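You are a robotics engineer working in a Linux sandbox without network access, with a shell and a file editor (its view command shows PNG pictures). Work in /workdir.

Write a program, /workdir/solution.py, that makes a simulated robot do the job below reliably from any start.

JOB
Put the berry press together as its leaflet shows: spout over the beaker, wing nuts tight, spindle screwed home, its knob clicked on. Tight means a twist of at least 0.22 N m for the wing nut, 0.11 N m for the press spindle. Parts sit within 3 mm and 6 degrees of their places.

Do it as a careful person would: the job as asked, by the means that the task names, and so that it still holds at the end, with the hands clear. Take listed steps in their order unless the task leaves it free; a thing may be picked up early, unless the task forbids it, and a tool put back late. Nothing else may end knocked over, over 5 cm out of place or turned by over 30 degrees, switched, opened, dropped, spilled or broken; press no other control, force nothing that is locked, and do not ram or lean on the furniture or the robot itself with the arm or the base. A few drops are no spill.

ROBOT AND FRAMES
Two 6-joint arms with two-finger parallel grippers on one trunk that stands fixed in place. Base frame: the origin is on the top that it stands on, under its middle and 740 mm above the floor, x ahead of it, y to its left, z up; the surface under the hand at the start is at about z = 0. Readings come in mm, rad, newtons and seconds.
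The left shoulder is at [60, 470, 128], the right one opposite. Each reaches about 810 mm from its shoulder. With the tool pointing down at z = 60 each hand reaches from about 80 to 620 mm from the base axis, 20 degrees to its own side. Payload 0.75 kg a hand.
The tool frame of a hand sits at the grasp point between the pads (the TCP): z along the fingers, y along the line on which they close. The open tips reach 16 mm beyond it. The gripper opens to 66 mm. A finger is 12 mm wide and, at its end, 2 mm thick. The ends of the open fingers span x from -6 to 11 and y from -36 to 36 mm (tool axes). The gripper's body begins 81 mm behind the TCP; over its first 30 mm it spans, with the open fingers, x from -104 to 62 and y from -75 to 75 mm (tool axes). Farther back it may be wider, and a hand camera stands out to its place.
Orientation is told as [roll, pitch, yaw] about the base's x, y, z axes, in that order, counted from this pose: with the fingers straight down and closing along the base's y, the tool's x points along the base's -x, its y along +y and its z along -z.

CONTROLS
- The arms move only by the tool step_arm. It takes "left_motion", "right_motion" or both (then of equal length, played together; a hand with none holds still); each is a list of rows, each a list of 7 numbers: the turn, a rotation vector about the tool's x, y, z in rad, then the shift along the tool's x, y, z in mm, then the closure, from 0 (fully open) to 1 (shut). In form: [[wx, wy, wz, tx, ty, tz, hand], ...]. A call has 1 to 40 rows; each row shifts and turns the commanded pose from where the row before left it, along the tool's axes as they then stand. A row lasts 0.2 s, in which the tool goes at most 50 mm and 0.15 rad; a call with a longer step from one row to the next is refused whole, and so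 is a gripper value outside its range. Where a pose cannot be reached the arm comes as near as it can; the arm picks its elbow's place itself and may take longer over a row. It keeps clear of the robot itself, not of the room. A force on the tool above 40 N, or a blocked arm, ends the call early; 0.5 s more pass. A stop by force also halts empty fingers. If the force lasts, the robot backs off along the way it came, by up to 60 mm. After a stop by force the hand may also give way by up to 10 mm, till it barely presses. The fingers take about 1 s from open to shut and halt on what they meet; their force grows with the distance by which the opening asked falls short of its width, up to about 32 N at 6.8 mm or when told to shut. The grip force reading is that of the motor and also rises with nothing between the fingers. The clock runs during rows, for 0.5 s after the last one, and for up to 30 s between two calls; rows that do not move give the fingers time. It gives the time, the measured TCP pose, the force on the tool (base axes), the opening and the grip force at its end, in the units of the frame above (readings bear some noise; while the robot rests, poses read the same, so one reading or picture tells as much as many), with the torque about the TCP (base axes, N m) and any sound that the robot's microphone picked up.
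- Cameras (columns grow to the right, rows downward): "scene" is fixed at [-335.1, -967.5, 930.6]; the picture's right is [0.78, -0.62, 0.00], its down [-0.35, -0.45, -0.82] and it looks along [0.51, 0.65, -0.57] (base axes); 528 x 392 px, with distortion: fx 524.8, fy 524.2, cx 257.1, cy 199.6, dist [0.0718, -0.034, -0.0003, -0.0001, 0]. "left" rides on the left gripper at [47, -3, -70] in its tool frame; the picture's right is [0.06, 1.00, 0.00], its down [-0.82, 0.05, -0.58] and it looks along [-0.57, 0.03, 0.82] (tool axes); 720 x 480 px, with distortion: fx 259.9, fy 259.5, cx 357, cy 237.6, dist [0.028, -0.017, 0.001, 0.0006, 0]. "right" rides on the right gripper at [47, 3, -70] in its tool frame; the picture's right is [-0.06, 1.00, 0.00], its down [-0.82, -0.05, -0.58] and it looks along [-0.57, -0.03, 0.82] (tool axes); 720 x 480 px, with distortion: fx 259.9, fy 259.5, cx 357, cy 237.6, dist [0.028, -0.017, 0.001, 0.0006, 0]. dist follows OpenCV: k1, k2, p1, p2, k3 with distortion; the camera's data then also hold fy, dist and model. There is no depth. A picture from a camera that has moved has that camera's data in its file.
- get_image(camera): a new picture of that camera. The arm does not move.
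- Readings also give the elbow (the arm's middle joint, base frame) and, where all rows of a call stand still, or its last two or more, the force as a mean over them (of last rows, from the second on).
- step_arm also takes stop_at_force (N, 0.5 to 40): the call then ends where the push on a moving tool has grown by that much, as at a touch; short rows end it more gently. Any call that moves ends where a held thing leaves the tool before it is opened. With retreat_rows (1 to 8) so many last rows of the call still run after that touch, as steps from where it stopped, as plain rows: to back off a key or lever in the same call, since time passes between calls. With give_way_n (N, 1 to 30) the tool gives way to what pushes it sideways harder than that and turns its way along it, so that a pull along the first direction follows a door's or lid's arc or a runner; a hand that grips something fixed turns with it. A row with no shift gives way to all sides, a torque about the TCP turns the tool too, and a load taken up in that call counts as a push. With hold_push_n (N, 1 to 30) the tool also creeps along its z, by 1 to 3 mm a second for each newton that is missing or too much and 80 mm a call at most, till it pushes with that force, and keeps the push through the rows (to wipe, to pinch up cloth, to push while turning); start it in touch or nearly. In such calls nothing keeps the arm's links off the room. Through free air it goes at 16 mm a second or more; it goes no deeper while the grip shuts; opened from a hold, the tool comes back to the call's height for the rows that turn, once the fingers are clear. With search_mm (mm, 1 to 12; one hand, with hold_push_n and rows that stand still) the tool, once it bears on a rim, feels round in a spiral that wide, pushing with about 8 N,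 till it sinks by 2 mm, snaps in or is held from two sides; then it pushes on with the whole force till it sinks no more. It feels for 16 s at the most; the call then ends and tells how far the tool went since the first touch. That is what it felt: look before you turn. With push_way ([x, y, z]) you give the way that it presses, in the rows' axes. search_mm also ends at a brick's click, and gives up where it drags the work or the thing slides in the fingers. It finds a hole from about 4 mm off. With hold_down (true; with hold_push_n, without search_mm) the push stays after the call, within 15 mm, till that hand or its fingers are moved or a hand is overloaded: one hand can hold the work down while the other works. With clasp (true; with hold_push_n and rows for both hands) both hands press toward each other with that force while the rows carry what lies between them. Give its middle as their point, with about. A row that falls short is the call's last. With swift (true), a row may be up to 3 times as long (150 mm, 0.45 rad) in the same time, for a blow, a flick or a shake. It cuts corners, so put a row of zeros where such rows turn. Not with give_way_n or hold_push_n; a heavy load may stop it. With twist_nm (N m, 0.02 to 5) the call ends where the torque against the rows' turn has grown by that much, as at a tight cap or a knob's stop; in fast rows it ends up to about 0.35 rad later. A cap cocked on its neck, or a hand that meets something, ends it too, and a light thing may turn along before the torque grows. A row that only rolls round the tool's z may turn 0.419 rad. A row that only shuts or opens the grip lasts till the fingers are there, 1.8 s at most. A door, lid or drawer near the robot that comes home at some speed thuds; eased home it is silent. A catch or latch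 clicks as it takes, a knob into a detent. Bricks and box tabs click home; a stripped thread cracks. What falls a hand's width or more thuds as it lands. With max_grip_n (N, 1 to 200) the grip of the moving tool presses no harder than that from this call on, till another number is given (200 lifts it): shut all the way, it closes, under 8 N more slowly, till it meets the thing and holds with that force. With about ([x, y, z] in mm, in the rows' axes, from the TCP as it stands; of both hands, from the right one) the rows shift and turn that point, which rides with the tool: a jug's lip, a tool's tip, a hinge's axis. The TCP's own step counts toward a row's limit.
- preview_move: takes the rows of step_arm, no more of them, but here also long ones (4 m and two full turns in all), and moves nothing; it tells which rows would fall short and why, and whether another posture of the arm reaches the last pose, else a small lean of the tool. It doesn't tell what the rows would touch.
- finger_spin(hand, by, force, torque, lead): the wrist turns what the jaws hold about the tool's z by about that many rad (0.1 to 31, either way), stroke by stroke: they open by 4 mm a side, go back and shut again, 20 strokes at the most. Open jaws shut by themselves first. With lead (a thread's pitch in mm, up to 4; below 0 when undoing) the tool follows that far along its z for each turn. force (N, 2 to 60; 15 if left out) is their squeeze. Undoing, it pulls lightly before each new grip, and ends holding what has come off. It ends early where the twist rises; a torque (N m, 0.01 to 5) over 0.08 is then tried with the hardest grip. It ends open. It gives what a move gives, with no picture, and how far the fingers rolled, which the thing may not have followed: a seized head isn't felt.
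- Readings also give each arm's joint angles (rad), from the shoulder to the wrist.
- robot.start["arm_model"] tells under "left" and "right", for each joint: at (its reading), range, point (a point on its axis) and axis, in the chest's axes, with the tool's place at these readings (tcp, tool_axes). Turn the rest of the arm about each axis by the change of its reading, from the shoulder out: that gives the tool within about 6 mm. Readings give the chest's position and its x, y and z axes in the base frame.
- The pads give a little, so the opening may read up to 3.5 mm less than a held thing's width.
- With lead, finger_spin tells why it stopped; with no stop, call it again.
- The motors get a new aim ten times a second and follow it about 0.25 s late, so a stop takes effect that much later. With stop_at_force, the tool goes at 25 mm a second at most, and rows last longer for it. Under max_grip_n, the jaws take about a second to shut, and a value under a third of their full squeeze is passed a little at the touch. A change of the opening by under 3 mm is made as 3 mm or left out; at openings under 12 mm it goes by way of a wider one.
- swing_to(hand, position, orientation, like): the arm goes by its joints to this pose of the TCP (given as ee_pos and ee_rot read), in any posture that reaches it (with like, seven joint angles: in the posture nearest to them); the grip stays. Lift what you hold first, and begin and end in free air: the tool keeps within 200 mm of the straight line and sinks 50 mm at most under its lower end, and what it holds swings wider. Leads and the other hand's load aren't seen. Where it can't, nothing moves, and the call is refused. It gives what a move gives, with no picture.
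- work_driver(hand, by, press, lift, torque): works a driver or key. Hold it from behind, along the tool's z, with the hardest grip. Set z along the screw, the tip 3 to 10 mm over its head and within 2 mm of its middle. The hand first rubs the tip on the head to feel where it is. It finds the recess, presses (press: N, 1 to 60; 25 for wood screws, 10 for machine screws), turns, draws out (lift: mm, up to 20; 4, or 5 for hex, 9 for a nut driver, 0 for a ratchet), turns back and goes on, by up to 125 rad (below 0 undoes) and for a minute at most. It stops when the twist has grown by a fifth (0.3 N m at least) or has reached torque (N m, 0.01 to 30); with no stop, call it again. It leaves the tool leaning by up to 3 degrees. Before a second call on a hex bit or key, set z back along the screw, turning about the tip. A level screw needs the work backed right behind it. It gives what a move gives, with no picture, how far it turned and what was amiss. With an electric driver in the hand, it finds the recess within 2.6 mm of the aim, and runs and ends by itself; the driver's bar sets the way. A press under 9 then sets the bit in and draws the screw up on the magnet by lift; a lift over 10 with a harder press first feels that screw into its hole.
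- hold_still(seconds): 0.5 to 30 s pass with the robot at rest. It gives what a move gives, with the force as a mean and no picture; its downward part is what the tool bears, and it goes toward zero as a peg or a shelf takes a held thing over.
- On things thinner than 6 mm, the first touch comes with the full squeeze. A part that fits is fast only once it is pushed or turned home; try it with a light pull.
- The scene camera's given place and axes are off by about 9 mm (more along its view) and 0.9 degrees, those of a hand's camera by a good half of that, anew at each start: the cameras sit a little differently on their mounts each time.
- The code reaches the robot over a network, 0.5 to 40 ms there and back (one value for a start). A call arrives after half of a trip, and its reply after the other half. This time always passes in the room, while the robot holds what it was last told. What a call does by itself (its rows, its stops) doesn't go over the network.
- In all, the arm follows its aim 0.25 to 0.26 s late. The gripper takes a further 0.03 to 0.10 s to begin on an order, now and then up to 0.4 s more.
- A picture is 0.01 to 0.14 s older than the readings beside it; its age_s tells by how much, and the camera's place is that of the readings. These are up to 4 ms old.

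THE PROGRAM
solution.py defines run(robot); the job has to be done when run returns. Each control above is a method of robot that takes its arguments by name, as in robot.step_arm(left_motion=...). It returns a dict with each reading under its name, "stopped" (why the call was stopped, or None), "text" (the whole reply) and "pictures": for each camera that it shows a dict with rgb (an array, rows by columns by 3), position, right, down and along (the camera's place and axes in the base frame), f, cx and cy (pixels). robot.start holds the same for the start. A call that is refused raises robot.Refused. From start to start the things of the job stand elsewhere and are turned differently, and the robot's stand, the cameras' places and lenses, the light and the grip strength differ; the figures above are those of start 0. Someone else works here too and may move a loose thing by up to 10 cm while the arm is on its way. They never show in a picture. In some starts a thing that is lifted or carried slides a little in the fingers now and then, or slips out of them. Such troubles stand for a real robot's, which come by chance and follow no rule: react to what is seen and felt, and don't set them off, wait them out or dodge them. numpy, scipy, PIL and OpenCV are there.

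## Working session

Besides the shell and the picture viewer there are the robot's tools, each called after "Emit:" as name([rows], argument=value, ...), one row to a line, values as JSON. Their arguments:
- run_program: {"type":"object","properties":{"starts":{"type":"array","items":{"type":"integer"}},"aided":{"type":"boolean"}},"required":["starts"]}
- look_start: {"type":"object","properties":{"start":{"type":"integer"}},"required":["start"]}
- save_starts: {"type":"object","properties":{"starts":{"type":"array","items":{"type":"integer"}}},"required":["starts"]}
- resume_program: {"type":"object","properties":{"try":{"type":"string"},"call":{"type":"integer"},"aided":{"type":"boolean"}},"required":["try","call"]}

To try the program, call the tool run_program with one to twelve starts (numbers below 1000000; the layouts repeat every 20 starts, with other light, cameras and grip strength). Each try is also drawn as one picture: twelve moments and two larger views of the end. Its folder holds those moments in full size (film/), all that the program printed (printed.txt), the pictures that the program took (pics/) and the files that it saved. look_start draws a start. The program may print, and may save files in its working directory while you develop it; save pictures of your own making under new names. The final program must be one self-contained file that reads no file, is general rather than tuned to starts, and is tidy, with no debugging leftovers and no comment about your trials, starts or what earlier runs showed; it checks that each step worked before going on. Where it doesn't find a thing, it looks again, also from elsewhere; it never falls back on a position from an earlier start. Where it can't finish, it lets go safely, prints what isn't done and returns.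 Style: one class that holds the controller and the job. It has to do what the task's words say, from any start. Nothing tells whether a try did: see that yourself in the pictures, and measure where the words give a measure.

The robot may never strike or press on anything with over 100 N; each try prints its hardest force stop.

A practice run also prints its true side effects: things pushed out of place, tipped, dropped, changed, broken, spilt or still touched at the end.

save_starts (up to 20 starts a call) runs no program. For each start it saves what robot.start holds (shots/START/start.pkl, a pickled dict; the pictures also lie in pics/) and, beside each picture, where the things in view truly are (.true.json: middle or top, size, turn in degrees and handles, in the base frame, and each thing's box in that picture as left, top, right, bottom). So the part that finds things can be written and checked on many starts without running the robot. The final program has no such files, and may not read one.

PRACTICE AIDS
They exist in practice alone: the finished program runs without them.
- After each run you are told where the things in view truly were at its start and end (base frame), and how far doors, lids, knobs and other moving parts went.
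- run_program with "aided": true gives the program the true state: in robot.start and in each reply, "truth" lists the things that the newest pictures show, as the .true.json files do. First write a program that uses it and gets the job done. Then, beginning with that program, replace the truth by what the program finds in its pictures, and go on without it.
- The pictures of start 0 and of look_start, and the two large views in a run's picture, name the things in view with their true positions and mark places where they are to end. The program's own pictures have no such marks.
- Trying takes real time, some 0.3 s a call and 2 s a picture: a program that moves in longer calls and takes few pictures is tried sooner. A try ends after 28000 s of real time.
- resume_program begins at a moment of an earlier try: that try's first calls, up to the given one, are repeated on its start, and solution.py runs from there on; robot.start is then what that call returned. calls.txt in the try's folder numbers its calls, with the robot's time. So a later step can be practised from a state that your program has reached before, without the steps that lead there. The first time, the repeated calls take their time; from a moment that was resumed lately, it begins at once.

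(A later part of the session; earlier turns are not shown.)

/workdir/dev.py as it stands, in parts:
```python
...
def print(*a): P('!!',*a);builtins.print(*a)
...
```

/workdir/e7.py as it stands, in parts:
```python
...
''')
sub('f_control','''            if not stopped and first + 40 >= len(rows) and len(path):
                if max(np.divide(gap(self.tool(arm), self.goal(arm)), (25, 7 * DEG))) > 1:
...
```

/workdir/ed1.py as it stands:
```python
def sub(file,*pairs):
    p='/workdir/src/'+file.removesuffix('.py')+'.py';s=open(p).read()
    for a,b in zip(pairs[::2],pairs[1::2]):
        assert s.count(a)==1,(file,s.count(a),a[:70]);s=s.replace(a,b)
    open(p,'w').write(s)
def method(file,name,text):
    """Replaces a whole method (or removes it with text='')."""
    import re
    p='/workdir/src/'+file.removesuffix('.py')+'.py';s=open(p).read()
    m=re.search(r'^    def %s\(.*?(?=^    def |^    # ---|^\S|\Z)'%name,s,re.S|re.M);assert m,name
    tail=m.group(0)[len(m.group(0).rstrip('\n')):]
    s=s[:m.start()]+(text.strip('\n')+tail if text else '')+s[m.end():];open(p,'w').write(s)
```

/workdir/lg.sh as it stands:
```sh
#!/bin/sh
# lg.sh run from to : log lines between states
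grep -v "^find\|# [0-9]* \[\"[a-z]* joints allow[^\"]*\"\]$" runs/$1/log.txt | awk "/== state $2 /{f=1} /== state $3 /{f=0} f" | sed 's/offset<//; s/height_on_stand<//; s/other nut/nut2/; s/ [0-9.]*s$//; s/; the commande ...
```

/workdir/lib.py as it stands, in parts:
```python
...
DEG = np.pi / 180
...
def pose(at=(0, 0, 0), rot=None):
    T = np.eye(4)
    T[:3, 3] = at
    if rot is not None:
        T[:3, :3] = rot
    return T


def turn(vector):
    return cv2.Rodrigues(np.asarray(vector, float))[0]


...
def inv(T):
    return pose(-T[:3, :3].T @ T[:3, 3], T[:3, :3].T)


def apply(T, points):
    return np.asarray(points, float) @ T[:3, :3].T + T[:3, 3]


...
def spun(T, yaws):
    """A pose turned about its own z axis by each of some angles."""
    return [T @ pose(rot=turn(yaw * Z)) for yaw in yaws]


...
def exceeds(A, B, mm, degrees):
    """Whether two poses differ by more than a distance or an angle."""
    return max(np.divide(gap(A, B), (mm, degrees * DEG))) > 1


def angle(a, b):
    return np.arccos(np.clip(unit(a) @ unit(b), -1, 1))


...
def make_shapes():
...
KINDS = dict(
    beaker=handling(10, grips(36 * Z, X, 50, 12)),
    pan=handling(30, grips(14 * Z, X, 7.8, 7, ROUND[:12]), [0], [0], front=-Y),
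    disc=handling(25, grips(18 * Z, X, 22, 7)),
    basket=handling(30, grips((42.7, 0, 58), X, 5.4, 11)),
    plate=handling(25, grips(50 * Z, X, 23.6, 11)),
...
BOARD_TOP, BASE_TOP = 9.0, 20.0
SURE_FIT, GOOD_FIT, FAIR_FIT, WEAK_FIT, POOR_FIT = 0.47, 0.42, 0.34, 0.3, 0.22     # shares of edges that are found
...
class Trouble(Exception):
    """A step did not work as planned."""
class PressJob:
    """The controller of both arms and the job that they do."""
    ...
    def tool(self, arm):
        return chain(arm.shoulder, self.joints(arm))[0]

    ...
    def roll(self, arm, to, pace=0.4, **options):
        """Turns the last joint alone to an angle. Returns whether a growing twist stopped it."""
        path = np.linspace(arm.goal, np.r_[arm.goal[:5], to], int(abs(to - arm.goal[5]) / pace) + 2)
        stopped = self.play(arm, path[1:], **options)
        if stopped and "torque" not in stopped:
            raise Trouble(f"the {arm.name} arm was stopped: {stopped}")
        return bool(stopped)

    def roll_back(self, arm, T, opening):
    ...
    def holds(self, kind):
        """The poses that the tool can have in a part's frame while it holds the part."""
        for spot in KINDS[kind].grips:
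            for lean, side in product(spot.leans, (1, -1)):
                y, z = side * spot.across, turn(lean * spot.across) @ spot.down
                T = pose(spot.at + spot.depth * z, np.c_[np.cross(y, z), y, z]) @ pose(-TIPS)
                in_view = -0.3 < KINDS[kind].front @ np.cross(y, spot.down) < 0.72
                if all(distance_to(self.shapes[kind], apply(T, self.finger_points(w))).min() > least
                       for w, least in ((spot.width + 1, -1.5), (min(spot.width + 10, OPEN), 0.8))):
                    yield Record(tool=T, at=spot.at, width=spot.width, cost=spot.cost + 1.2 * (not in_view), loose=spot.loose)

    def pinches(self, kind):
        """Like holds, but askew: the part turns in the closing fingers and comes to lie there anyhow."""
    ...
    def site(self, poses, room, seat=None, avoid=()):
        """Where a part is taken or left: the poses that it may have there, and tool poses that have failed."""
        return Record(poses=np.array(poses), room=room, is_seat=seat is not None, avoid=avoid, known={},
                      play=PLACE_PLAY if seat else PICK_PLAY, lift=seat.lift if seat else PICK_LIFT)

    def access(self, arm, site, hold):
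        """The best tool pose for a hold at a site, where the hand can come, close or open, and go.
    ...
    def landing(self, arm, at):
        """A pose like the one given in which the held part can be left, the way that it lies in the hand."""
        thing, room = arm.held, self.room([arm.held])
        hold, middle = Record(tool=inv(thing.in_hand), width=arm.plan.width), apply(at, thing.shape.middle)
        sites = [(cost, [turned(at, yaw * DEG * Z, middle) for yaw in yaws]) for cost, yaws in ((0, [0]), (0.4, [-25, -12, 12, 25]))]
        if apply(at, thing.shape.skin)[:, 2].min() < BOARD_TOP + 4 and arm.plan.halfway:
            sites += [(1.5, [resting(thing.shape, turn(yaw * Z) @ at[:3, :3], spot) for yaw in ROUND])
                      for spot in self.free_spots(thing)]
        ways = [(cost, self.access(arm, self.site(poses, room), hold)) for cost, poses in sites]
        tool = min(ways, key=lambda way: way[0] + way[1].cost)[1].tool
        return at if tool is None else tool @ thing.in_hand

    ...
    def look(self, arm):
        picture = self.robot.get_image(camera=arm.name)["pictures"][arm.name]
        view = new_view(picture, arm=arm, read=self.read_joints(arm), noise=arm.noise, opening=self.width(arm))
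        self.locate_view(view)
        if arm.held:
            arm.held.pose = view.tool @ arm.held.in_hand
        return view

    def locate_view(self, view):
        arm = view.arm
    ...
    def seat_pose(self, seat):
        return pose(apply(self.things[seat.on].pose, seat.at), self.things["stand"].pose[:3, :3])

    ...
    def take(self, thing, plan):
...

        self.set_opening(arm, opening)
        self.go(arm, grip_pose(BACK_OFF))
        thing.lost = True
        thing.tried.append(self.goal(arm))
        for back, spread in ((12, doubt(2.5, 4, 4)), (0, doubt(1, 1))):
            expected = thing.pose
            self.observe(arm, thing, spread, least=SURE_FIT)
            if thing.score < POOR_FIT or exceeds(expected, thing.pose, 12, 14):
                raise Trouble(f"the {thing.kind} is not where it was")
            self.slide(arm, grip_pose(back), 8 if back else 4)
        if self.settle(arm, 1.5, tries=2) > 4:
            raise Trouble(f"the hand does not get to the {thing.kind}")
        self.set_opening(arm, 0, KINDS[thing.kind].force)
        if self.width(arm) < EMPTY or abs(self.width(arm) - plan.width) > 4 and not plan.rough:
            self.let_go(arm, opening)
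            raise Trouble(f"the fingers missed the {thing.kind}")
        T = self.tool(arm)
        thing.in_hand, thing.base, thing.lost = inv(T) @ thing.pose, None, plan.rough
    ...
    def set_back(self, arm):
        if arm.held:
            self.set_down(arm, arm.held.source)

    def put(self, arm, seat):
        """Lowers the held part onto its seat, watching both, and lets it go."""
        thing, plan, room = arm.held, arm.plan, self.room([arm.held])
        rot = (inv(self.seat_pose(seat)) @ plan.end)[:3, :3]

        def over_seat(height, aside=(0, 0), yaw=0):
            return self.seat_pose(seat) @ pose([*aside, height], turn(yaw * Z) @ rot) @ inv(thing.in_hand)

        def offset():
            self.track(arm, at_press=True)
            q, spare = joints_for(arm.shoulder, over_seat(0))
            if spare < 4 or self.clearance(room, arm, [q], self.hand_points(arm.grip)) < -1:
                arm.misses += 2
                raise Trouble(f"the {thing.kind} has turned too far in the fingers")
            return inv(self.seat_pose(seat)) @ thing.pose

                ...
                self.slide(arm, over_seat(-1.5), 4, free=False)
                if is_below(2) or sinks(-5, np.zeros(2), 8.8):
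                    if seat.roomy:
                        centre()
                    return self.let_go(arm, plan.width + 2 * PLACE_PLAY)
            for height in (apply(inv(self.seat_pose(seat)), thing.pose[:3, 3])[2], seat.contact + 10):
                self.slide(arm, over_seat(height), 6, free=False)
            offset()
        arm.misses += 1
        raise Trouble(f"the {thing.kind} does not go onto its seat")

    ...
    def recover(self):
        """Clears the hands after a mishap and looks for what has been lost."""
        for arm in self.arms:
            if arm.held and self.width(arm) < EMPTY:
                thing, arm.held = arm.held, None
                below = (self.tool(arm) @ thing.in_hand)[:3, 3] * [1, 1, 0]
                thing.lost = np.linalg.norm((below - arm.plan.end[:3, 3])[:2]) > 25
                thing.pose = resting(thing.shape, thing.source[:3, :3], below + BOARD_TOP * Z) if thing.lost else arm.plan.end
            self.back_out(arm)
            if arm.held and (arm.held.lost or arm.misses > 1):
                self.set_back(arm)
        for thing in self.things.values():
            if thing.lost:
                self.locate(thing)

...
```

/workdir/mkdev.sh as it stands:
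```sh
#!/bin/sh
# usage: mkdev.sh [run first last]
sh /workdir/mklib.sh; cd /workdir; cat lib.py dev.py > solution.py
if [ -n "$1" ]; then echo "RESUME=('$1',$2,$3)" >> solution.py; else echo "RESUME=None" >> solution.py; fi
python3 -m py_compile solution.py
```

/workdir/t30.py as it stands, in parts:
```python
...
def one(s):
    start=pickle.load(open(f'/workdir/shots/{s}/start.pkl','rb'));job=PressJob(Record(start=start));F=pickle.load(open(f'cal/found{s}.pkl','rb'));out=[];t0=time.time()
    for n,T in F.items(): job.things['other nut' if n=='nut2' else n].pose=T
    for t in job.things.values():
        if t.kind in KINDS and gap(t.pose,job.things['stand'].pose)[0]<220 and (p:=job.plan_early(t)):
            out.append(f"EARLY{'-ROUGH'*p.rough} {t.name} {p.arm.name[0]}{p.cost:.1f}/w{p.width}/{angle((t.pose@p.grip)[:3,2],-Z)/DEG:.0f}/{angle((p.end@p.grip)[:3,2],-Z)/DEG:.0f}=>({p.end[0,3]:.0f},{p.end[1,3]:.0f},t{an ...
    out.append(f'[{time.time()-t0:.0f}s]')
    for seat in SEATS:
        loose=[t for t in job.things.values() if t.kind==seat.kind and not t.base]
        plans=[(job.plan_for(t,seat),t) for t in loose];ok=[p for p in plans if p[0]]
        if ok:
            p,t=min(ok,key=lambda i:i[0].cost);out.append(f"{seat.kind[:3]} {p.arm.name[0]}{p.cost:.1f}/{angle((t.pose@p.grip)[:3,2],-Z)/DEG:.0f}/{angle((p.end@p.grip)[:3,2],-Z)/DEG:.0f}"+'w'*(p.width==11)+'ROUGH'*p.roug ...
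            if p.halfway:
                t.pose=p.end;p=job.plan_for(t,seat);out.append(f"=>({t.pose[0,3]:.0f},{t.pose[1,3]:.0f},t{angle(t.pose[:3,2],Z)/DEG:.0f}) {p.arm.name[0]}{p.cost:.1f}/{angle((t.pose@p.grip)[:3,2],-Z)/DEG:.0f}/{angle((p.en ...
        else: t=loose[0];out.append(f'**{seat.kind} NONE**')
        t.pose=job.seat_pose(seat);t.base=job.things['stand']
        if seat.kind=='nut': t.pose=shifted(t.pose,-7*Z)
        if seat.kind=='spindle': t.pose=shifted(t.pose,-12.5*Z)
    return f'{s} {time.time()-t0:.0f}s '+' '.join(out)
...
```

```bash
cd /workdir && (timeout 1700 python3 t30.py > plan_new.txt 2>&1 &) ; cat > e13.py <<'EOF'
from ed1 import *
sub('f_control', '''        if stopped and "torque" not in stopped:
            raise Trouble(f"the {arm.name} arm was stopped: {stopped}")
        return bool(stopped)
''', '''        if stopped and "torque" not in stopped and "left the tool" not in stopped:
            raise Trouble(f"the {arm.name} arm was stopped: {stopped}")
        return "torque" in (stopped or "")
''', '''        """Turns the last joint alone to an angle. Returns whether a growing twist stopped it."""
''', '''        """Turns the last joint alone to an angle; the fingers may lose touch with what they turn.
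        Returns whether a growing twist stopped it."""
''')
sub('j_job', '''            if thing.score < POOR_FIT or exceeds(expected, thing.pose, 12, 14):
                raise''', '''            if thing.score < POOR_FIT or exceeds(expected, thing.pose, 12, 14):
                thing.lost = thing.score < SURE_FIT
                raise''')
EOF
sh lg.sh 029_start52 8 9 190 | grep -v "roll \|screw_sp" | head -90
```

```text
== state 8 spindle call 434 real 2411
plan left cost 1.38 w 29 pick lean 34 place lean 50 halfway False
438 t1007 l take spindle sc 0.41/176 w44.5 at [325.4 420.4 19.9] tilt 80.2 err [1.4 0.4 -1.1] tilt 80
440 t1011 l take spindle sc 0.44/214 w44.5 at [326. 420.3 19.7] tilt 78.4 err [2. 0.3 -1.3] tilt 80
 # 443 ['stopped in row 8 (left hand): the held thing left the tool']
!! The spindle needs another try: the left arm was stopped: stopped in row 8 (left hand): the held thing left the tool
plan left cost 1.67 w 29 pick lean 10 place lean 70 halfway False
458 t1099 l take spindle sc 0.45/153 w44.9 at [330.4 418.1 21.4] tilt 79.1 err [1.4 0.1 -0.6] tilt 80
460 t1102 l take spindle sc 0.42/165 w44.9 at [330.5 418.3 21. ] tilt 80.6 err [1.5 0.3 -1. ] tilt 80
464 t1110 l track spindle sc 0.36/158 w28.1 at [329.4 417.7 62.3] tilt 81.6 err [0.4 -0.3 2.3] tilt 80 slid 2.7mm 1.0deg
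467 t1122 l track spindle sc 0.52/147 w28.1 off [0.6 -2.8 25.4] tilt 2.5 yaw 60 | st 0.35/19 err [-2.3 2.3 0.4] tilt 5 slid 8.2mm 1.6deg
469 t1124 l track spindle sc 0.53/146 w28.1 off [-0.3 -0.6 23.9] tilt 0.1 yaw 60 | st 0.35/19 err [-3. 3.1 0.8] tilt 3 slid 8.2mm 1.4deg
471 t1126 l track spindle sc 0.54/148 w28.1 off [-0.1 -0.1 19.9] tilt 0.5 yaw 60 | st 0.39/21 err [-3.3 2.5 0.9] tilt 3 slid 8.2mm 1.5deg
473 t1133 l track spindle sc 0.51/148 w28.1 off [0.4 0.7 20.1] tilt 0.6 yaw 60 | st 0.36/21 err [-3.8 3.2 1. ] tilt 3 slid 8.2mm 1.4deg
476 t1136 l track spindle sc 0.53/149 w28.1 off [-0.2 -0.8 28.1] tilt 0.4 yaw 60 | st 0.34/19 err [-4.2 3.1 1.1] tilt 3 slid 8.1mm 1.7deg
478 t1138 l track spindle sc 0.55/143 w28.1 off [-0.2 -0. 24.8] tilt 0.3 yaw 60 | st 0.38/19 err [-4. 3.5 1.8] tilt 3 slid 8.2mm 1.5deg
480 t1140 l track spindle sc 0.51/144 w28.1 off [-0.2 0.1 20. ] tilt 0.2 yaw 60 | st 0.39/21 err [-4.2 3. 0.9] tilt 3 slid 8.3mm 1.2deg
482 t1147 l track spindle sc 0.53/143 w28.1 off [0.3 0.8 20. ] tilt 0.6 yaw 61 | st 0.40/21 err [-4. 2.7 0.9] tilt 3 slid 8.2mm 1.2deg
485 t1150 l track spindle sc 0.54/142 w28.1 off [1. -0.1 24.9] tilt 0.6 yaw 60 | st 0.38/19 err [-3.5 3.1 0.8] tilt 3 slid 8.2mm 1.2deg
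487 t1152 l track spindle sc 0.52/144 w28.1 off [0.9 -1.1 21.3] tilt 0.3 yaw 60 | st 0.40/19 err [-3.7 2.9 1.2] tilt 3 slid 8.2mm 1.1deg
489 t1154 l track spindle sc 0.54/143 w28.1 off [1.6 0.1 22.1] tilt 0.1 yaw 60 | st 0.39/18 err [-4.1 3. 1. ] tilt 3 slid 8.2mm 1.1deg
491 t1156 l track spindle sc 0.51/144 w28.1 off [1.9 0.8 19.9] tilt 1.0 yaw 60 | st 0.42/21 err [-3.6 3. 0.7] tilt 4 slid 8.2mm 1.1deg
493 t1162 l track spindle sc 0.52/143 w28.1 off [1.3 0.7 20. ] tilt 0.7 yaw 60 | st 0.41/21 err [-4. 3.7 0.9] tilt 3 slid 8.2mm 1.1deg
496 t1165 l track spindle sc 0.52/144 w28.1 off [0.4 1.2 28.8] tilt 0.3 yaw 60 | st 0.37/19 err [-4.2 3.1 0.7] tilt 3 slid 8.2mm 1.1deg
498 t1167 l track spindle sc 0.52/144 w28.1 off [0.4 2.3 22.4] tilt 0.3 yaw 60 | st 0.43/20 err [-4.5 3.1 1.2] tilt 3 slid 8.3mm 1.0deg
500 t1169 l track spindle sc 0.51/143 w28.1 off [-2.4 0.8 24.1] tilt 0.1 yaw 60 | st 0.36/20 err [-4.1 3.9 1. ] tilt 3 slid 8.2mm 1.1deg
502 t1171 l track spindle sc 0.51/143 w28.1 off [0.7 1.9 22.5] tilt 0.1 yaw 60 | st 0.34/20 err [-4.2 3. 1.4] tilt 3 slid 8.2mm 1.1deg
504 t1173 l track spindle sc 0.53/143 w28.1 off [-1. 0. 23.4] tilt 0.3 yaw 60 | st 0.39/19 err [-3.8 2.8 1.3] tilt 3 slid 8.2mm 1.1deg
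506 t1174 l track spindle sc 0.52/143 w28.1 off [-2.2 0.8 22.6] tilt 0.1 yaw 60 | st 0.35/21 err [-3.9 2.8 0.5] tilt 3 slid 8.2mm 1.1deg
508 t1177 l track spindle sc 0.52/144 w28.1 off [-1.6 1.7 19.8] tilt 0.5 yaw 60 | st 0.41/21 err [-4.6 4. 0.7] tilt 3 slid 8.2mm 1.1deg
510 t1183 l track spindle sc 0.53/143 w28.1 off [0.4 2.1 19.9] tilt 0.9 yaw 60 | st 0.38/21 err [-4. 3.9 0.8] tilt 3 slid 8.3mm 1.0deg
513 t1186 l track spindle sc 0.52/144 w28.1 off [1.7 -1.3 28.8] tilt 0.3 yaw 60 | st 0.35/18 err [-4. 3.1 0.7] tilt 3 slid 8.2mm 1.0deg
515 t1188 l track spindle sc 0.52/144 w28.1 off [1. -1. 22.7] tilt 0.3 yaw 60 | st 0.41/18 err [-4.5 3. 0.7] tilt 3 slid 8.3mm 1.0deg
517 t1190 l track spindle sc 0.52/143 w28.1 off [0.1 -1.6 23.8] tilt 0.1 yaw 60 | st 0.38/19 err [-3.5 3.3 0.8] tilt 3 slid 8.3mm 1.1deg
519 t1192 l track spindle sc 0.53/144 w28.1 off [0.3 -1.7 19.8] tilt 1.0 yaw 60 | st 0.35/20 err [-3.9 3. 0.7] tilt 4 slid 8.2mm 1.0deg
521 t1199 l track spindle sc 0.54/144 w28.1 off [0.7 -1.9 19.5] tilt 1.0 yaw 60 | st 0.41/20 err [-3.6 3.1 0.5] tilt 4 slid 8.2mm 1.1deg
524 t1202 l track spindle sc 0.52/143 w28.1 off [0.4 -0.6 28.1] tilt 0.3 yaw 60 | st 0.36/19 err [-3.4 2.7 1.1] tilt 3 slid 8.2mm 1.0deg
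!! The spindle needs another try: the spindle does not go onto its seat
527 t1210 l track spindle sc 0.51/144 w28.1 off [0.7 -2.4 34.8] tilt 0.2 yaw 60 | st 0.00/0 err [-2. 2.6 0.9] tilt 3 slid 8.2mm 1.0deg
529 t1212 l track spindle sc 0.52/143 w28.1 off [-0.8 1.2 22. ] tilt 0.4 yaw 60 | st 0.39/20 err [-3.2 3. 0.9] tilt 2 slid 8.3mm 1.0deg
531 t1214 l track spindle sc 0.52/143 w28.1 off [-0.9 0.3 20.6] tilt 0.3 yaw 60 | st 0.34/21 err [-3.3 3.5 0.5] tilt 3 slid 8.3mm 1.0deg
533 t1216 l track spindle sc 0.53/144 w28.1 off [-0.3 -0.2 19.6] tilt 1.1 yaw 60 | st 0.41/21 err [-2.8 3. 0.5] tilt 4 slid 8.1mm 1.1deg
535 t1222 l track spindle sc 0.51/144 w28.1 off [-0.6 0.7 19.5] tilt 1.1 yaw 60 | st 0.41/21 err [-3.9 3.3 0.5] tilt 4 slid 8.3mm 1.1deg
538 t1226 l track spindle sc 0.52/143 w28.1 off [0.8 -1. 28.1] tilt 0.2 yaw 60 | st 0.38/18 err [-3.9 3.3 1.2] tilt 3 slid 8.2mm 1.0deg
540 t1227 l track spindle sc 0.53/144 w28.1 off [0.9 0.5 22.4] tilt 0.4 yaw 60 | st 0.42/18 err [-3.8 3.4 0.4] tilt 3 slid 8.3mm 1.0deg
542 t1229 l track spindle sc 0.53/144 w28.1 off [-0.2 -2.3 22.7] tilt 0.5 yaw 60 | st 0.40/18 err [-3.6 3.2 0.8] tilt 3 slid 8.2mm 1.0deg
544 t1231 l track spindle sc 0.53/143 w28.1 off [0.1 -0.3 23.4] tilt 0.2 yaw 60 | st 0.37/18 err [-3.6 2.8 0.5] tilt 3 slid 8.2mm 1.0deg
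546 t1234 l track spindle sc 0.54/144 w28.1 off [-0. -0.3 19.4] tilt 1.3 yaw 60 | st 0.39/21 err [-3.4 3.4 0.5] tilt 4 slid 8.1mm 1.0deg
548 t1240 l track spindle sc 0.51/144 w28.1 off [0.4 1.7 19.4] tilt 1.0 yaw 60 | st 0.45/21 err [-3.8 3.4 0.4] tilt 3 slid 8.2mm 1.1deg
551 t1243 l track spindle sc 0.52/144 w28.1 off [0.3 0.8 27.1] tilt 0.4 yaw 60 | st 0.33/18 err [-3.6 3. 1.1] tilt 3 slid 8.1mm 0.9deg
553 t1245 l track spindle sc 0.51/143 w28.1 off [-1.6 -0.2 20.4] tilt 0.1 yaw 60 | st 0.36/21 err [-4.1 2.9 0.3] tilt 3 slid 8.2mm 1.0deg
555 t1247 l track spindle sc 0.53/144 w28.1 off [-1.2 -0.6 19.6] tilt 1.0 yaw 60 | st 0.42/21 err [-3.1 3.2 0.5] tilt 4 slid 8.1mm 1.0deg
557 t1254 l track spindle sc 0.51/144 w28.1 off [-0.7 0.5 19.6] tilt 0.7 yaw 60 | st 0.39/21 err [-3.9 3.4 0.5] tilt 3 slid 8.2mm 1.1deg
560 t1257 l track spindle sc 0.51/143 w28.1 off [-0.7 0.2 29.7] tilt 0.1 yaw 60 | st 0.33/17 err [-4.3 3.3 0.6] tilt 3 slid 8.2mm 1.0deg
562 t1259 l track spindle sc 0.53/143 w28.1 off [-0.3 0.5 23.6] tilt 0.4 yaw 60 | st 0.41/19 err [-3.7 3.3 0.5] tilt 2 slid 8.3mm 1.1deg
564 t1260 l track spindle sc 0.52/144 w28.1 off [-0.5 -0.6 21.9] tilt 0.5 yaw 60 | st 0.40/18 err [-4.7 3.6 0.9] tilt 3 slid 8.3mm 1.2deg
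566 t1262 l track spindle sc 0.51/143 w28.1 off [2.2 -2.4 23.6] tilt 0.5 yaw 60 | st 0.39/19 err [-3.6 3. 0.6] tilt 3 slid 8.1mm 1.0deg
568 t1264 l track spindle sc 0.50/143 w28.1 off [2. -1.6 25.7] tilt 0.5 yaw 60 | st 0.37/19 err [-4. 2.6 0.7] tilt 3 slid 8.1mm 1.0deg
570 t1266 l track spindle sc 0.51/143 w28.1 off [-0.4 -0. 22.7] tilt 0.5 yaw 60 | st 0.34/18 err [-3.9 3.7 0.7] tilt 2 slid 8.3mm 1.0deg
572 t1268 l track spindle sc 0.53/144 w28.1 off [0. 0.3 19.7] tilt 1.0 yaw 60 | st 0.41/21 err [-4.2 3. 0.7] tilt 4 slid 8.2mm 1.0deg
574 t1275 l track spindle sc 0.52/143 w28.1 off [-0. 0.4 19.5] tilt 0.8 yaw 61 | st 0.44/21 err [-4. 3.1 0.6] tilt 3 slid 8.2mm 1.2deg
577 t1278 l track spindle sc 0.51/144 w28.1 off [-0.7 -0.4 28.8] tilt 0.2 yaw 60 | st 0.34/19 err [-4.1 3. 0.9] tilt 3 slid 8.2mm 1.0deg
579 t1280 l track spindle sc 0.52/143 w28.1 off [0.6 0.8 21.7] tilt 0.4 yaw 60 | st 0.38/19 err [-4.7 3. 0.8] tilt 3 slid 8.3mm 1.2deg
581 t1282 l track spindle sc 0.52/144 w28.1 off [1.7 1.2 19.7] tilt 1.0 yaw 60 | st 0.42/20 err [-3.5 2.9 0.7] tilt 3 slid 8.1mm 1.0deg
583 t1288 l track spindle sc 0.53/144 w28.1 off [0.7 0.7 19.9] tilt 0.6 yaw 60 | st 0.43/21 err [-4.4 3. 0.9] tilt 3 slid 8.0mm 1.0deg
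586 t1292 l track spindle sc 0.51/143 w28.1 off [-1.5 -0.9 30.4] tilt 0.1 yaw 60 | st 0.34/14 err [-4. 3.2 1.4] tilt 2 slid 8.1mm 1.0deg
!! The spindle needs another try: the spindle does not go onto its seat
589 t1307 l track spindle sc 0.42/145 w28.1 at [328.5 419.3 56.6] tilt 78.0 err [1.5 0.3 0.6] tilt 76 slid 8.2mm 2.7deg
591 t1310 l track spindle sc 0.40/143 w28.1 at [330.1 417.8 29.7] tilt 80.4 err [1.1 -0.2 0.7] tilt 79 slid 8.2mm 2.9deg
595 t1316 l set_down spindle sc 0.41/155 w45.2 at [330.1 417.2 18.2] tilt 78.1 err [1.1 0.2 -2.8] tilt 80
plan left cost 1.45 w 29 pick lean 33 place lean 50 halfway False
607 t1350 l take spindle sc 0.40/179 w44.9 at [330.1 416.6 18.9] tilt 78.9 err [1.1 -0.4 -2.1] tilt 80
609 t1353 l take spindle sc 0.42/207 w44.9 at [330.7 416.9 19.5] tilt 78.4 err [1.7 -0.1 -1.5] tilt 80
614 t1362 l track spindle sc 0.40/215 w28.9 at [329.1 418.7 58.9] tilt 78.1 err [1.1 0.7 -2.1] tilt 80 slid 0.4mm 0.1deg
616 t1369 l track spindle sc 0.54/200 w28.9 off [1.7 -1.5 34.3] tilt 0.7 yaw 134 | st 0.35/14 err [1.9 0.9 1.4] tilt 2 slid 0.5mm 0.7deg
618 t1371 l track spindle sc 0.54/199 w28.9 off [-1.2 1.4 20.5] tilt 0.0 yaw 136 | st 0.42/15 err [1.4 1. 0.6] tilt 3 slid 0.5mm 0.7deg
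620 t1373 l track spindle sc 0.55/200 w28.9 off [-0.5 -0.2 21.2] tilt 0.2 yaw 135 | st 0.46/17 err [1.2 0.4 1.3] tilt 3 slid 0.5mm 0.7deg
622 t1376 l track spindle sc 0.54/199 w28.9 off [1. 0.4 13.2] tilt 0.3 yaw 135 | st 0.49/19 err [1.3 0.8 1.2] tilt 3 slid 0.6mm 0.8deg
624 t1378 l track spindle sc 0.53/193 w28.9 off [-1.4 -1.2 0. ] tilt 0.5 yaw 135 | st 0.56/30 err [-0.6 -0.7 2. ] tilt 0 slid 1.5mm 0.4deg
627 t1383 l sits spindle sc 0.61/158 w38.6 off [-1.4 -1.6 -0.4] tilt 1.6 yaw 135 | st 0.63/34 err [-0.1 -0.3 1.5] tilt 0
628 t1383 l sits spindle sc 0.60/153 w38.6 off [-0.2 -0.5 -0.4] tilt 0.1 yaw 135 | st 0.65/34 err [0.2 -0. 1.7] tilt 0
 # 674 ['stopped in row 8 (left hand): the torque grew by the amount asked']
```

```bash
cd /workdir && python3 e13.py; python3 - <<'EOF'
import cv2,numpy as np
ims=[cv2.imread(f'/workdir/runs/029_start{s}/o{n:04d}.jpg') for s,n in ((52,467),(52,469),(52,527),(52,618))]
cv2.imwrite('/workdir/v/a.jpg',np.vstack([np.hstack(ims[:2]),np.hstack(ims[2:])]))
EOF
grep -h "track.* spindle .* off " runs/02[6-9]*/log.txt -m1 | cut -c1-190
```

```text
516 t1425 l track spindle sc 0.55/207 w28.1 off [-3.2 -3.7 34.9] tilt 2.6 yaw 135 | st 0.44/18 err [-1.  -0.8  1.6] tilt 3 slid 2.8mm 1.1deg 1.3s
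485 t1303 l track spindle sc 0.67/110 w28.5 off [-0.   1.2 32.9] tilt 0.3 yaw -120 | st 0.59/160 err [ 0.3 -0.2  0.5] tilt 0 slid 1.0mm 0.6deg 1.6s
493 t1227 l track spindle sc 0.54/174 w28.1 off [ 0.3 -2.6 35.1] tilt 1.5 yaw 134 | st 0.44/26 err [-2.8 -2.6  4.2] tilt 0 slid 2.4mm 0.6deg 1.6s
447 t1084 l track spindle sc 0.49/192 w10.9 off [-1.6  0.6 32.8] tilt 0.8 yaw -147 | st 0.25/20 err [-0.1  0.7 -1. ] tilt 1 slid 0.8mm 3.7deg 1.8s
462 t1188 l track spindle sc 0.49/195 w28.9 off [-0.4 -0.2 33. ] tilt 0.4 yaw 149 | st 0.47/26 err [-1.6 -1.   2.2] tilt 1 slid 1.6mm 1.1deg 1.2s
431 t1061 l track spindle sc 0.52/175 w28.1 off [-5.  -3.1 36.1] tilt 0.9 yaw -0 | st 0.49/39 err [0.7 0.7 2.3] tilt 1 slid 1.3mm 1.1deg 1.5s
418 t1009 l track spindle sc 0.45/211 w28.6 off [-3.5 -1.2 32.3] tilt 2.7 yaw 47 | st 0.65/77 err [-1.4 -1.5  2. ] tilt 0 slid 2.2mm 3.7deg 1.3s
417 t1032 l track spindle sc 0.57/171 w28.5 off [ 1.8 -3.4 36.1] tilt 0.8 yaw 119 | st 0.52/26 err [-1.6 -1.2  3. ] tilt 1 slid 1.9mm 1.6deg 1.5s
448 t1135 l track spindle sc 0.58/147 w28.1 off [-0.2  1.3 31.4] tilt 1.0 yaw 60 | st 0.65/89 err [-0.6 -0.2  0.6] tilt 1 slid 0.8mm 0.7deg 2.5s
404 t1043 l track spindle sc 0.53/188 w28.1 off [ 0.6 -1.1 33.4] tilt 0.1 yaw 149 | st 0.47/76 err [0.2 0.3 1.5] tilt 1 slid 0.9mm 1.3deg 2.1s
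483 t1206 l track spindle sc 0.52/176 w28.3 off [-0.4 -2.4 36.2] tilt 0.9 yaw 132 | st 0.59/30 err [-0.8 -0.9  3. ] tilt 1 slid 2.2mm 2.3deg 1.4s
605 t1725 l track spindle sc 0.57/175 w28.4 off [ 2.  -7.3 44. ] tilt 0.8 yaw 120 | st 0.40/21 err [-1.7  1.   2. ] tilt 1 slid 0.8mm 1.9deg 1.4s
442 t1091 r track spindle sc 0.54/169 w27.9 off [-4.  -0.2 34.7] tilt 0.6 yaw -165 | st 0.59/25 err [0.  0.3 1.3] tilt 0 slid 0.5mm 0.7deg 1.7s
479 t1136 l track spindle sc 0.45/191 w10.7 off [-0.9 -0.4 34.2] tilt 2.6 yaw -150 | st 0.36/15 err [-0.8  1.3  0.3] tilt 3 slid 1.4mm 4.2deg 1.9s
467 t1122 l track spindle sc 0.52/147 w28.1 off [ 0.6 -2.8 25.4] tilt 2.5 yaw 60 | st 0.35/19 err [-2.3  2.3  0.4] tilt 5 slid 8.2mm 1.6deg 2.4s
515 t1312 l track spindle sc 0.47/156 w28.2 off [-2.5 -3.5 34. ] tilt 1.1 yaw 45 | st 0.57/81 err [ 0.1 -0.6  0.5] tilt 1 slid 0.5mm 1.0deg 2.0s
484 t1255 l track spindle sc 0.58/133 w28.2 off [-1.9 -0.9 31.5] tilt 1.1 yaw 180 | st 0.55/120 err [-0.2 -0.5  1. ] tilt 1 slid 0.9mm 0.8deg 2.3s
437 t1098 l track spindle sc 0.54/141 w28.1 off [ 0.2 -2.1 36.5] tilt 0.6 yaw 134 | st 0.54/113 err [0.7 2.3 0.4] tilt 1 slid 0.5mm 0.4deg 3.1s
```

View /workdir/v/a.jpg

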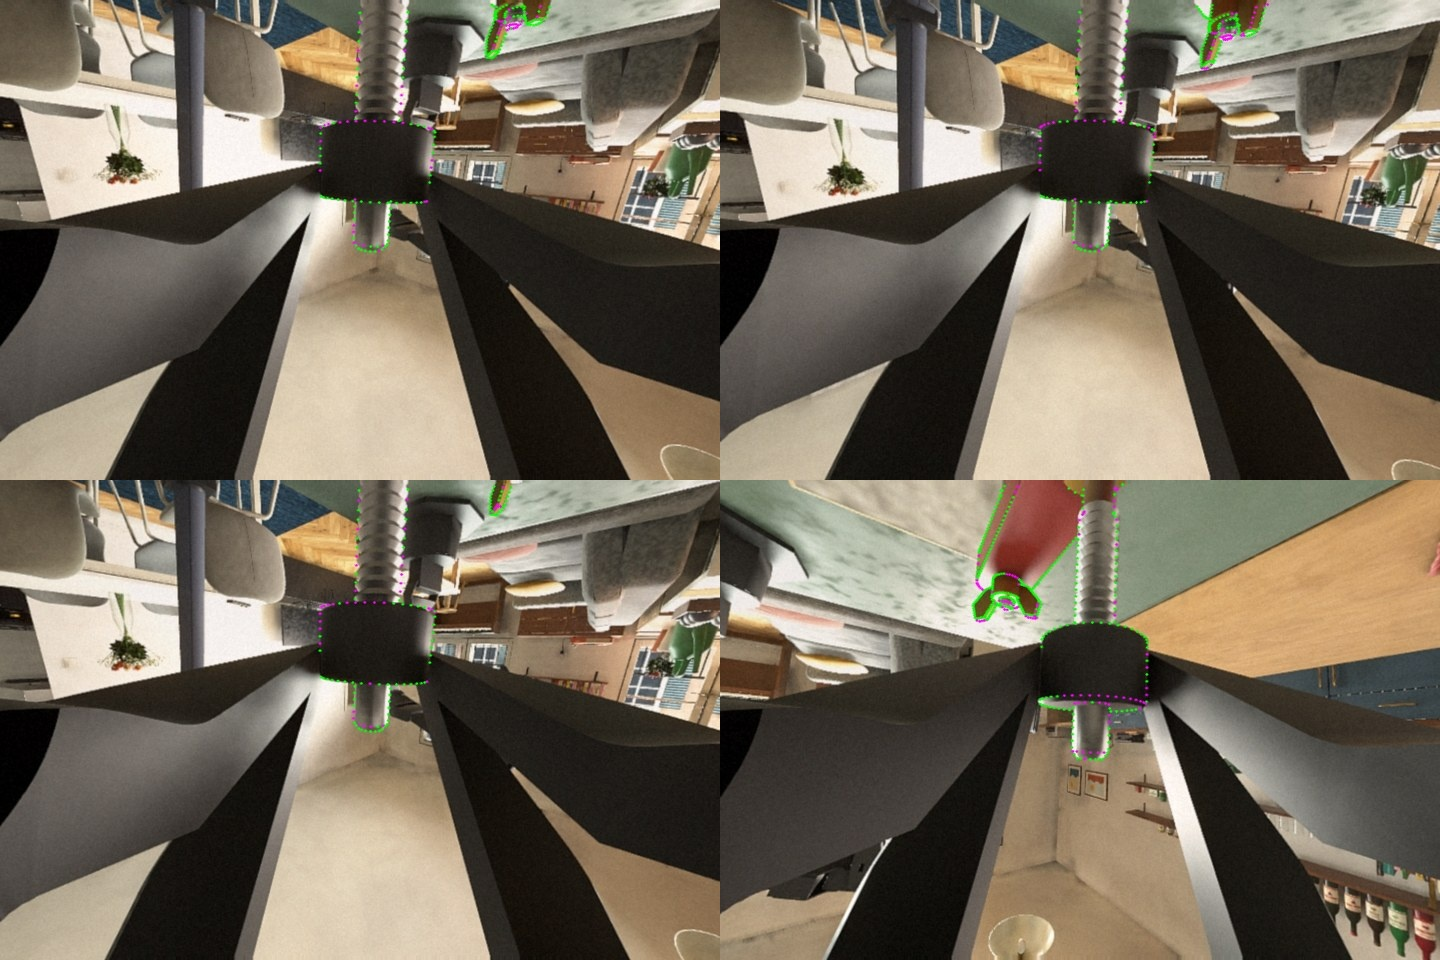

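```bash
cd /workdir && cat src/d_arm.py | sed -n 1,77p; sed -n 1,60p src/e_vision.py; python3 - <<'EOF'
from replay import *
j=PressJob.__new__(PressJob);j.shapes=make_shapes()
M=pose([47,0,-70],np.c_[[0,1,0],[-0.82,0,-0.57],[-0.57,0,0.82]])
for k in KINDS:
    out=[]
    for h in j.holds(k):
        p=apply(inv(h.tool@M),[0,0,0]);lean=angle(h.tool[:3,2],-Z)/DEG;up=h.tool[2,0]
        if lean<=80 and round(lean)%20==10 : out.append(f"w{h.width}/{lean:.0f}{'^' if up>0 else 'v'}:{np.degrees(np.arctan2(p[1],p[2])):.0f}")
    print(k,' '.join(sorted(set(out))))
EOF
```

```text
# ---------------------------------------------------------------- arm kinematics
# Joint angles turn right-handed about z, y, y, x, y, x; at zero the upper arm stands upright and
# the forearm and the tool point ahead.

UPPER_ARM, FOREARM, HAND_LENGTH = np.array([59.55, 0, 300]), 300.0, 199.9
TOOL_AXES = np.array([[0, 0, 1.0], [0, 1, 0], [-1, 0, 0]])
OPEN, EMPTY = 66.0, 1.5                # the widest opening, and the widest with nothing in the shut fingers
TIPS = np.array([2.7, 0, 16.5])        # the point between the fingertips
DOWN = np.diag([-1.0, 1, -1])
JOINT_LOW = np.array([-3.0, -1.76, -1.47, -2.98, 0.25, -2.98])
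JOINT_HIGH = np.array([3.0, 1.16, 1.45, 2.98, 2.13, 2.98])


def chain(shoulder, q):
    """The tool's pose, and the direction of and a point on each joint's axis."""
    r1 = turn(q[0] * Z)
    r2 = r1 @ turn(q[1] * Y)
    r3 = r2 @ turn(q[2] * Y)
    r4 = r3 @ turn(q[3] * X)
    r6 = r4 @ turn(q[4] * Y) @ turn(q[5] * X)
    elbow = shoulder + r2 @ UPPER_ARM
    wrist = elbow + FOREARM * r3[:, 0]
    return (pose(wrist + HAND_LENGTH * r6[:, 0], r6 @ TOOL_AXES),
            np.array([Z, r1[:, 1], r1[:, 1], r3[:, 0], r4[:, 1], r6[:, 0]]),
            np.array([shoulder, shoulder, elbow, wrist, wrist, wrist]))


def joints_for(shoulder, T):
    """Joint angles for a tool pose, and the reach to spare (below 0: too far)."""
    wrist = T[:3, 3] - HAND_LENGTH * T[:3, 2] - shoulder
    upper, bend = np.linalg.norm(UPPER_ARM), np.arctan2(UPPER_ARM[0], UPPER_ARM[2])
    spare = upper + FOREARM - np.linalg.norm(wrist)
    d = np.clip(upper + FOREARM - spare, 50, upper + FOREARM - 1e-3)
    q1 = np.arctan2(wrist[1], wrist[0])
    q2 = (np.arctan2(np.hypot(*wrist[:2]), wrist[2]) - bend
          - np.arccos((upper ** 2 + d ** 2 - FOREARM ** 2) / (2 * upper * d)))
    q3 = np.pi / 2 + bend - np.arccos((upper ** 2 + FOREARM ** 2 - d ** 2) / (2 * upper * FOREARM))
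    m = (turn(q1 * Z) @ turn((q2 + q3) * Y)).T @ T[:3, :3] @ TOOL_AXES.T
    return np.array([q1, q2, q3, np.arctan2(m[1, 0], -m[2, 0]), np.arccos(np.clip(m[0, 0], -1, 1)),
                     np.arctan2(m[0, 1], m[0, 2])]), spare


def twists(axes, points):
    """Columns of (turn, shift at the origin) for turns about the given axes."""
    return np.vstack([axes.T, np.cross(points, axes).T])


def free_twists(axes, point):
    """Columns for three turns about a point and three shifts, all along the given axes."""
    return np.c_[twists(axes, np.tile(point, (3, 1))), np.vstack([np.zeros((3, 3)), axes.T])]


def twisted(T, twist, near):
    """A pose after a small twist, which is exact near the given point."""
    return shifted(turned(T, twist[:3], near), twist[3:] + np.cross(twist[:3], near))


def reach_cost(q, spare):
    """How awkward a posture is; infinite beyond the arm's limits."""
    margin = np.minimum(q - JOINT_LOW, JOINT_HIGH - q).min()
    if spare < 6 or margin < 0:
        return np.inf
    return 1.5 * max(0, 1 - spare / 45) ** 2 + max(0, 1 - margin / 0.3) ** 2 + 0.05 * q[3] ** 2 + 0.02 * q[5] ** 2


def servo_lead(shoulder, q, way):
    """How far the motors' aim has to lie ahead of the soft joints, against friction and weight."""
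    T, axes, points = chain(shoulder, q)
    lever = (axes * np.cross(T[:3, 3] - 110 * T[:3, 2] - points, -Z)).sum(1) / 100
    friction = np.array([0.16, 0.05 + 0.16 * abs(lever[1]), 0.38, 0.13, 0.14, 0.18])
    return (way * friction - lever * [0, 0.25, 0.12, 0.55, 0.46, 0]) * DEG


def eased(count):
    """Fractions of a move that starts and ends gently."""
    return (1 - np.cos(np.pi * np.arange(1, count + 1) / count)) / 2

# ---------------------------------------------------------------- pictures

def new_view(picture, **state):
    """A picture freed of distortion, with the state of the arm that took it."""
    K = np.array([[picture["f"], 0, picture["cx"]], [0, picture["fy"], picture["cy"]], [0, 0, 1]])
    rgb = np.ascontiguousarray(picture["rgb"], np.uint8)
    maps = cv2.initUndistortRectifyMap(K, np.array(picture["dist"], float), None, K, rgb.shape[1::-1], cv2.CV_32FC1)
    rgb = cv2.remap(rgb, *maps, cv2.INTER_LANCZOS4, borderMode=cv2.BORDER_REPLICATE)
    contrast = contrast_image(rgb)
    return Record(rgb=rgb, contrast=contrast, hue=hue_image(rgb), edges=edge_field(contrast), focal=np.diag(K)[:2],
                  centre=K[:2, 2] - 0.5, size=np.array(rgb.shape[1::-1]), **state)


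def project(view, points):
    """Pixels and depths of base-frame points, and which of them lie in the picture."""
    p = apply(inv(view.camera), points)
    depth = np.maximum(p[:, 2], 1)
    pixels = p[:, :2] / depth[:, None] * view.focal + view.centre
    return pixels, depth, (depth > 5) & (pixels > 4).all(1) & (pixels < view.size - 5).all(1)


def rays(view, pixels):
    """Unit rays in the camera's frame."""
    return unit(np.c_[(pixels - view.centre) / view.focal, np.ones(len(pixels))])


def sampled(image, pixels):
    return cv2.remap(image, pixels.astype(np.float32), None, cv2.INTER_LINEAR)


def free_pixels(view, bodies, level):
    """A mask of the pixels whose rays come down to a level without meeting the fingers or the bodies."""
    coarse = view.size // 6
    pixels = (np.indices(coarse[::-1]).reshape(2, -1).T[:, ::-1] + 0.5) * view.size / coarse
    eye, ways = view.camera[:3, 3], rays(view, pixels) @ view.camera[:3, :3].T
    ends = eye + ways * np.minimum((eye[2] - level) / np.maximum(-ways[:, 2:], 1e-3), 1000)
    blocked = hidden(ends, eye, view.fingers + bodies).reshape(coarse[::-1]).astype(np.float32)
    return cv2.resize(blocked, tuple(view.size)) < 0.05


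def contrast_image(rgb):
    """Brightness and two colour differences; colour counts for more, since shadows have none."""
    r, g, b = np.moveaxis(rgb.astype(np.float32), 2, 0)
    return cv2.GaussianBlur(np.dstack([(r + g + b) / 3, 1.3 * (r - g), (r + g) / 2 - b]), (0, 0), 0.6)


def facing(body, T, eye):
    """The indices of the samples that make an edge as seen from the eye."""
    s = body.samples
    to_eye = unit(apply(inv(T), eye) - s[:, :3])
    f1, f2 = (s[:, 6:9] * to_eye).sum(1), (s[:, 9:12] * to_eye).sum(1)
    return np.flatnonzero((f1 * f2 < 0) | ((s[:, 13] > 0) & (np.minimum(f1, f2) > 0.05)))


def outline(view, body, T, others=(), spacing=3.0):
    """The edge samples of a shape that a view should show."""
    s, eye = body.samples, view.camera[:3, 3]
    index = facing(body, T, eye)
    points = apply(T, s[index, :3])
beaker w50/10^:-10 w50/10v:-16 w50/30^:-4 w50/30v:-21 w50/50^:2 w50/50v:-25 w50/70^:7 w50/70v:-28
pan w7.8/10^:-8 w7.8/10v:-11 w7.8/30^:-6 w7.8/30v:-13 w7.8/50^:-3 w7.8/50v:-14
disc w22/10^:-9 w22/10v:-12 w22/30^:-6 w22/30v:-14 w22/50^:-2 w22/50v:-16 w22/70^:1 w22/70v:-17
basket w5.4/10^:-13 w5.4/10v:-20
plate w23.6/10^:-12 w23.6/10v:-19 w23.6/30^:-5 w23.6/30v:-26 w23.6/50^:3 w23.6/50v:-32 w23.6/70^:10 w23.6/70v:-36
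bar w29.6/10^:-8 w29.6/10v:-10 w29.6/30^:-5 w29.6/30v:-11 w29.6/50^:-3 w29.6/50v:-12 w29.6/70^:-1 w29.6/70v:-13
nut w16.4/10^:-8 w16.4/10v:-9 w16.4/30^:-6 w16.4/30v:-10 w16.4/50^:-5 w16.4/50v:-10 w16.4/70^:-4 w16.4/70v:-10 w40/10^:-9 w40/10v:-11 w40/30^:-6 w40/30v:-13 w40/50^:-4 w40/50v:-14 w40/70^:-1 w40/70v:-15
spindle w29/10^:-14 w29/10v:-22 w29/30^:-5 w29/30v:-30 w29/50^:3 w29/50v:-38 w29/70^:12 w29/70v:-45
knob w56/10^:-8 w56/10v:-10 w56/30^:-5 w56/30v:-11 w56/50^:-3 w56/50v:-12 w56/70^:-1 w56/70v:-13
```

```bash
cd /workdir && pkill -f t30.py; sed 's/ bea .*bar / bar /' plan_new.txt | cut -c1-260; cat > e14.py <<'EOF'
from ed1 import *
sub('g_plan', '''        """The poses that the tool can have in a part's frame while it holds the part."""
''', '''        """The poses that the tool can have in a part's frame while it holds the part. Those in which the
        camera loses sight of the part's foot are poor for seating it."""
''', '''                in_view = -0.3 < KINDS[kind].front @ np.cross(y, spot.down) < 0.72
''', '''                in_view = -0.3 < KINDS[kind].front @ np.cross(y, spot.down) < 0.72
                _, down, ahead = inv(T @ self.arms[0].mount)[:3, 3]
                blind = (max(abs(np.arctan2(down, ahead)) / DEG - 30, 0) / 8) ** 2
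''', '''                    yield Record(tool=T, at=spot.at, width=spot.width, cost=spot.cost + 1.2 * (not in_view), loose=spot.loose)
''', '''                    yield Record(tool=T, at=spot.at, width=spot.width, cost=spot.cost + 1.2 * (not in_view),
                                 loose=spot.loose + blind)
''', " < BOARD_TOP + 4 and arm.plan.halfway:", " < BOARD_TOP + 4:")
sub('j_job', '''        rot = (inv(self.seat_pose(seat)) @ plan.end)[:3, :3]
''', '''        site = self.site(spun(self.seat_pose(seat), KINDS[thing.kind].yaws), room, seat)
        tool = self.access(arm, site, Record(tool=inv(thing.in_hand), width=plan.width)).tool
        rot = (inv(self.seat_pose(seat)) @ (plan.end if tool is None else tool @ thing.in_hand))[:3, :3]
''', "                arm.misses += 2\n", "                arm.misses += 1\n",
'''        arm.misses += 1
        raise Trouble(f"the {thing.kind} does not go onto''', '''        raise Trouble(f"the {thing.kind} does not go onto''',
'''            if arm.held and (arm.held.lost or arm.misses > 1):
                self.set_back(arm)
''', '''            if arm.held:
                arm.misses += 1
                if arm.held.lost or arm.misses > 1:
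                    self.set_back(arm)
''')
EOF
python3 e14.py && sh mkdev.sh && sed -i "s/+'w'\*(p.width==11)/+'w'*(p.width==11)+('^' if (p.end@p.grip)[2,0]>0 else 'v')*(seat.kind=='spindle')/" t30.py && (timeout 2400 python3 t30.py > plan_new.txt 2>&1 &)
```

```text
(no output)
```

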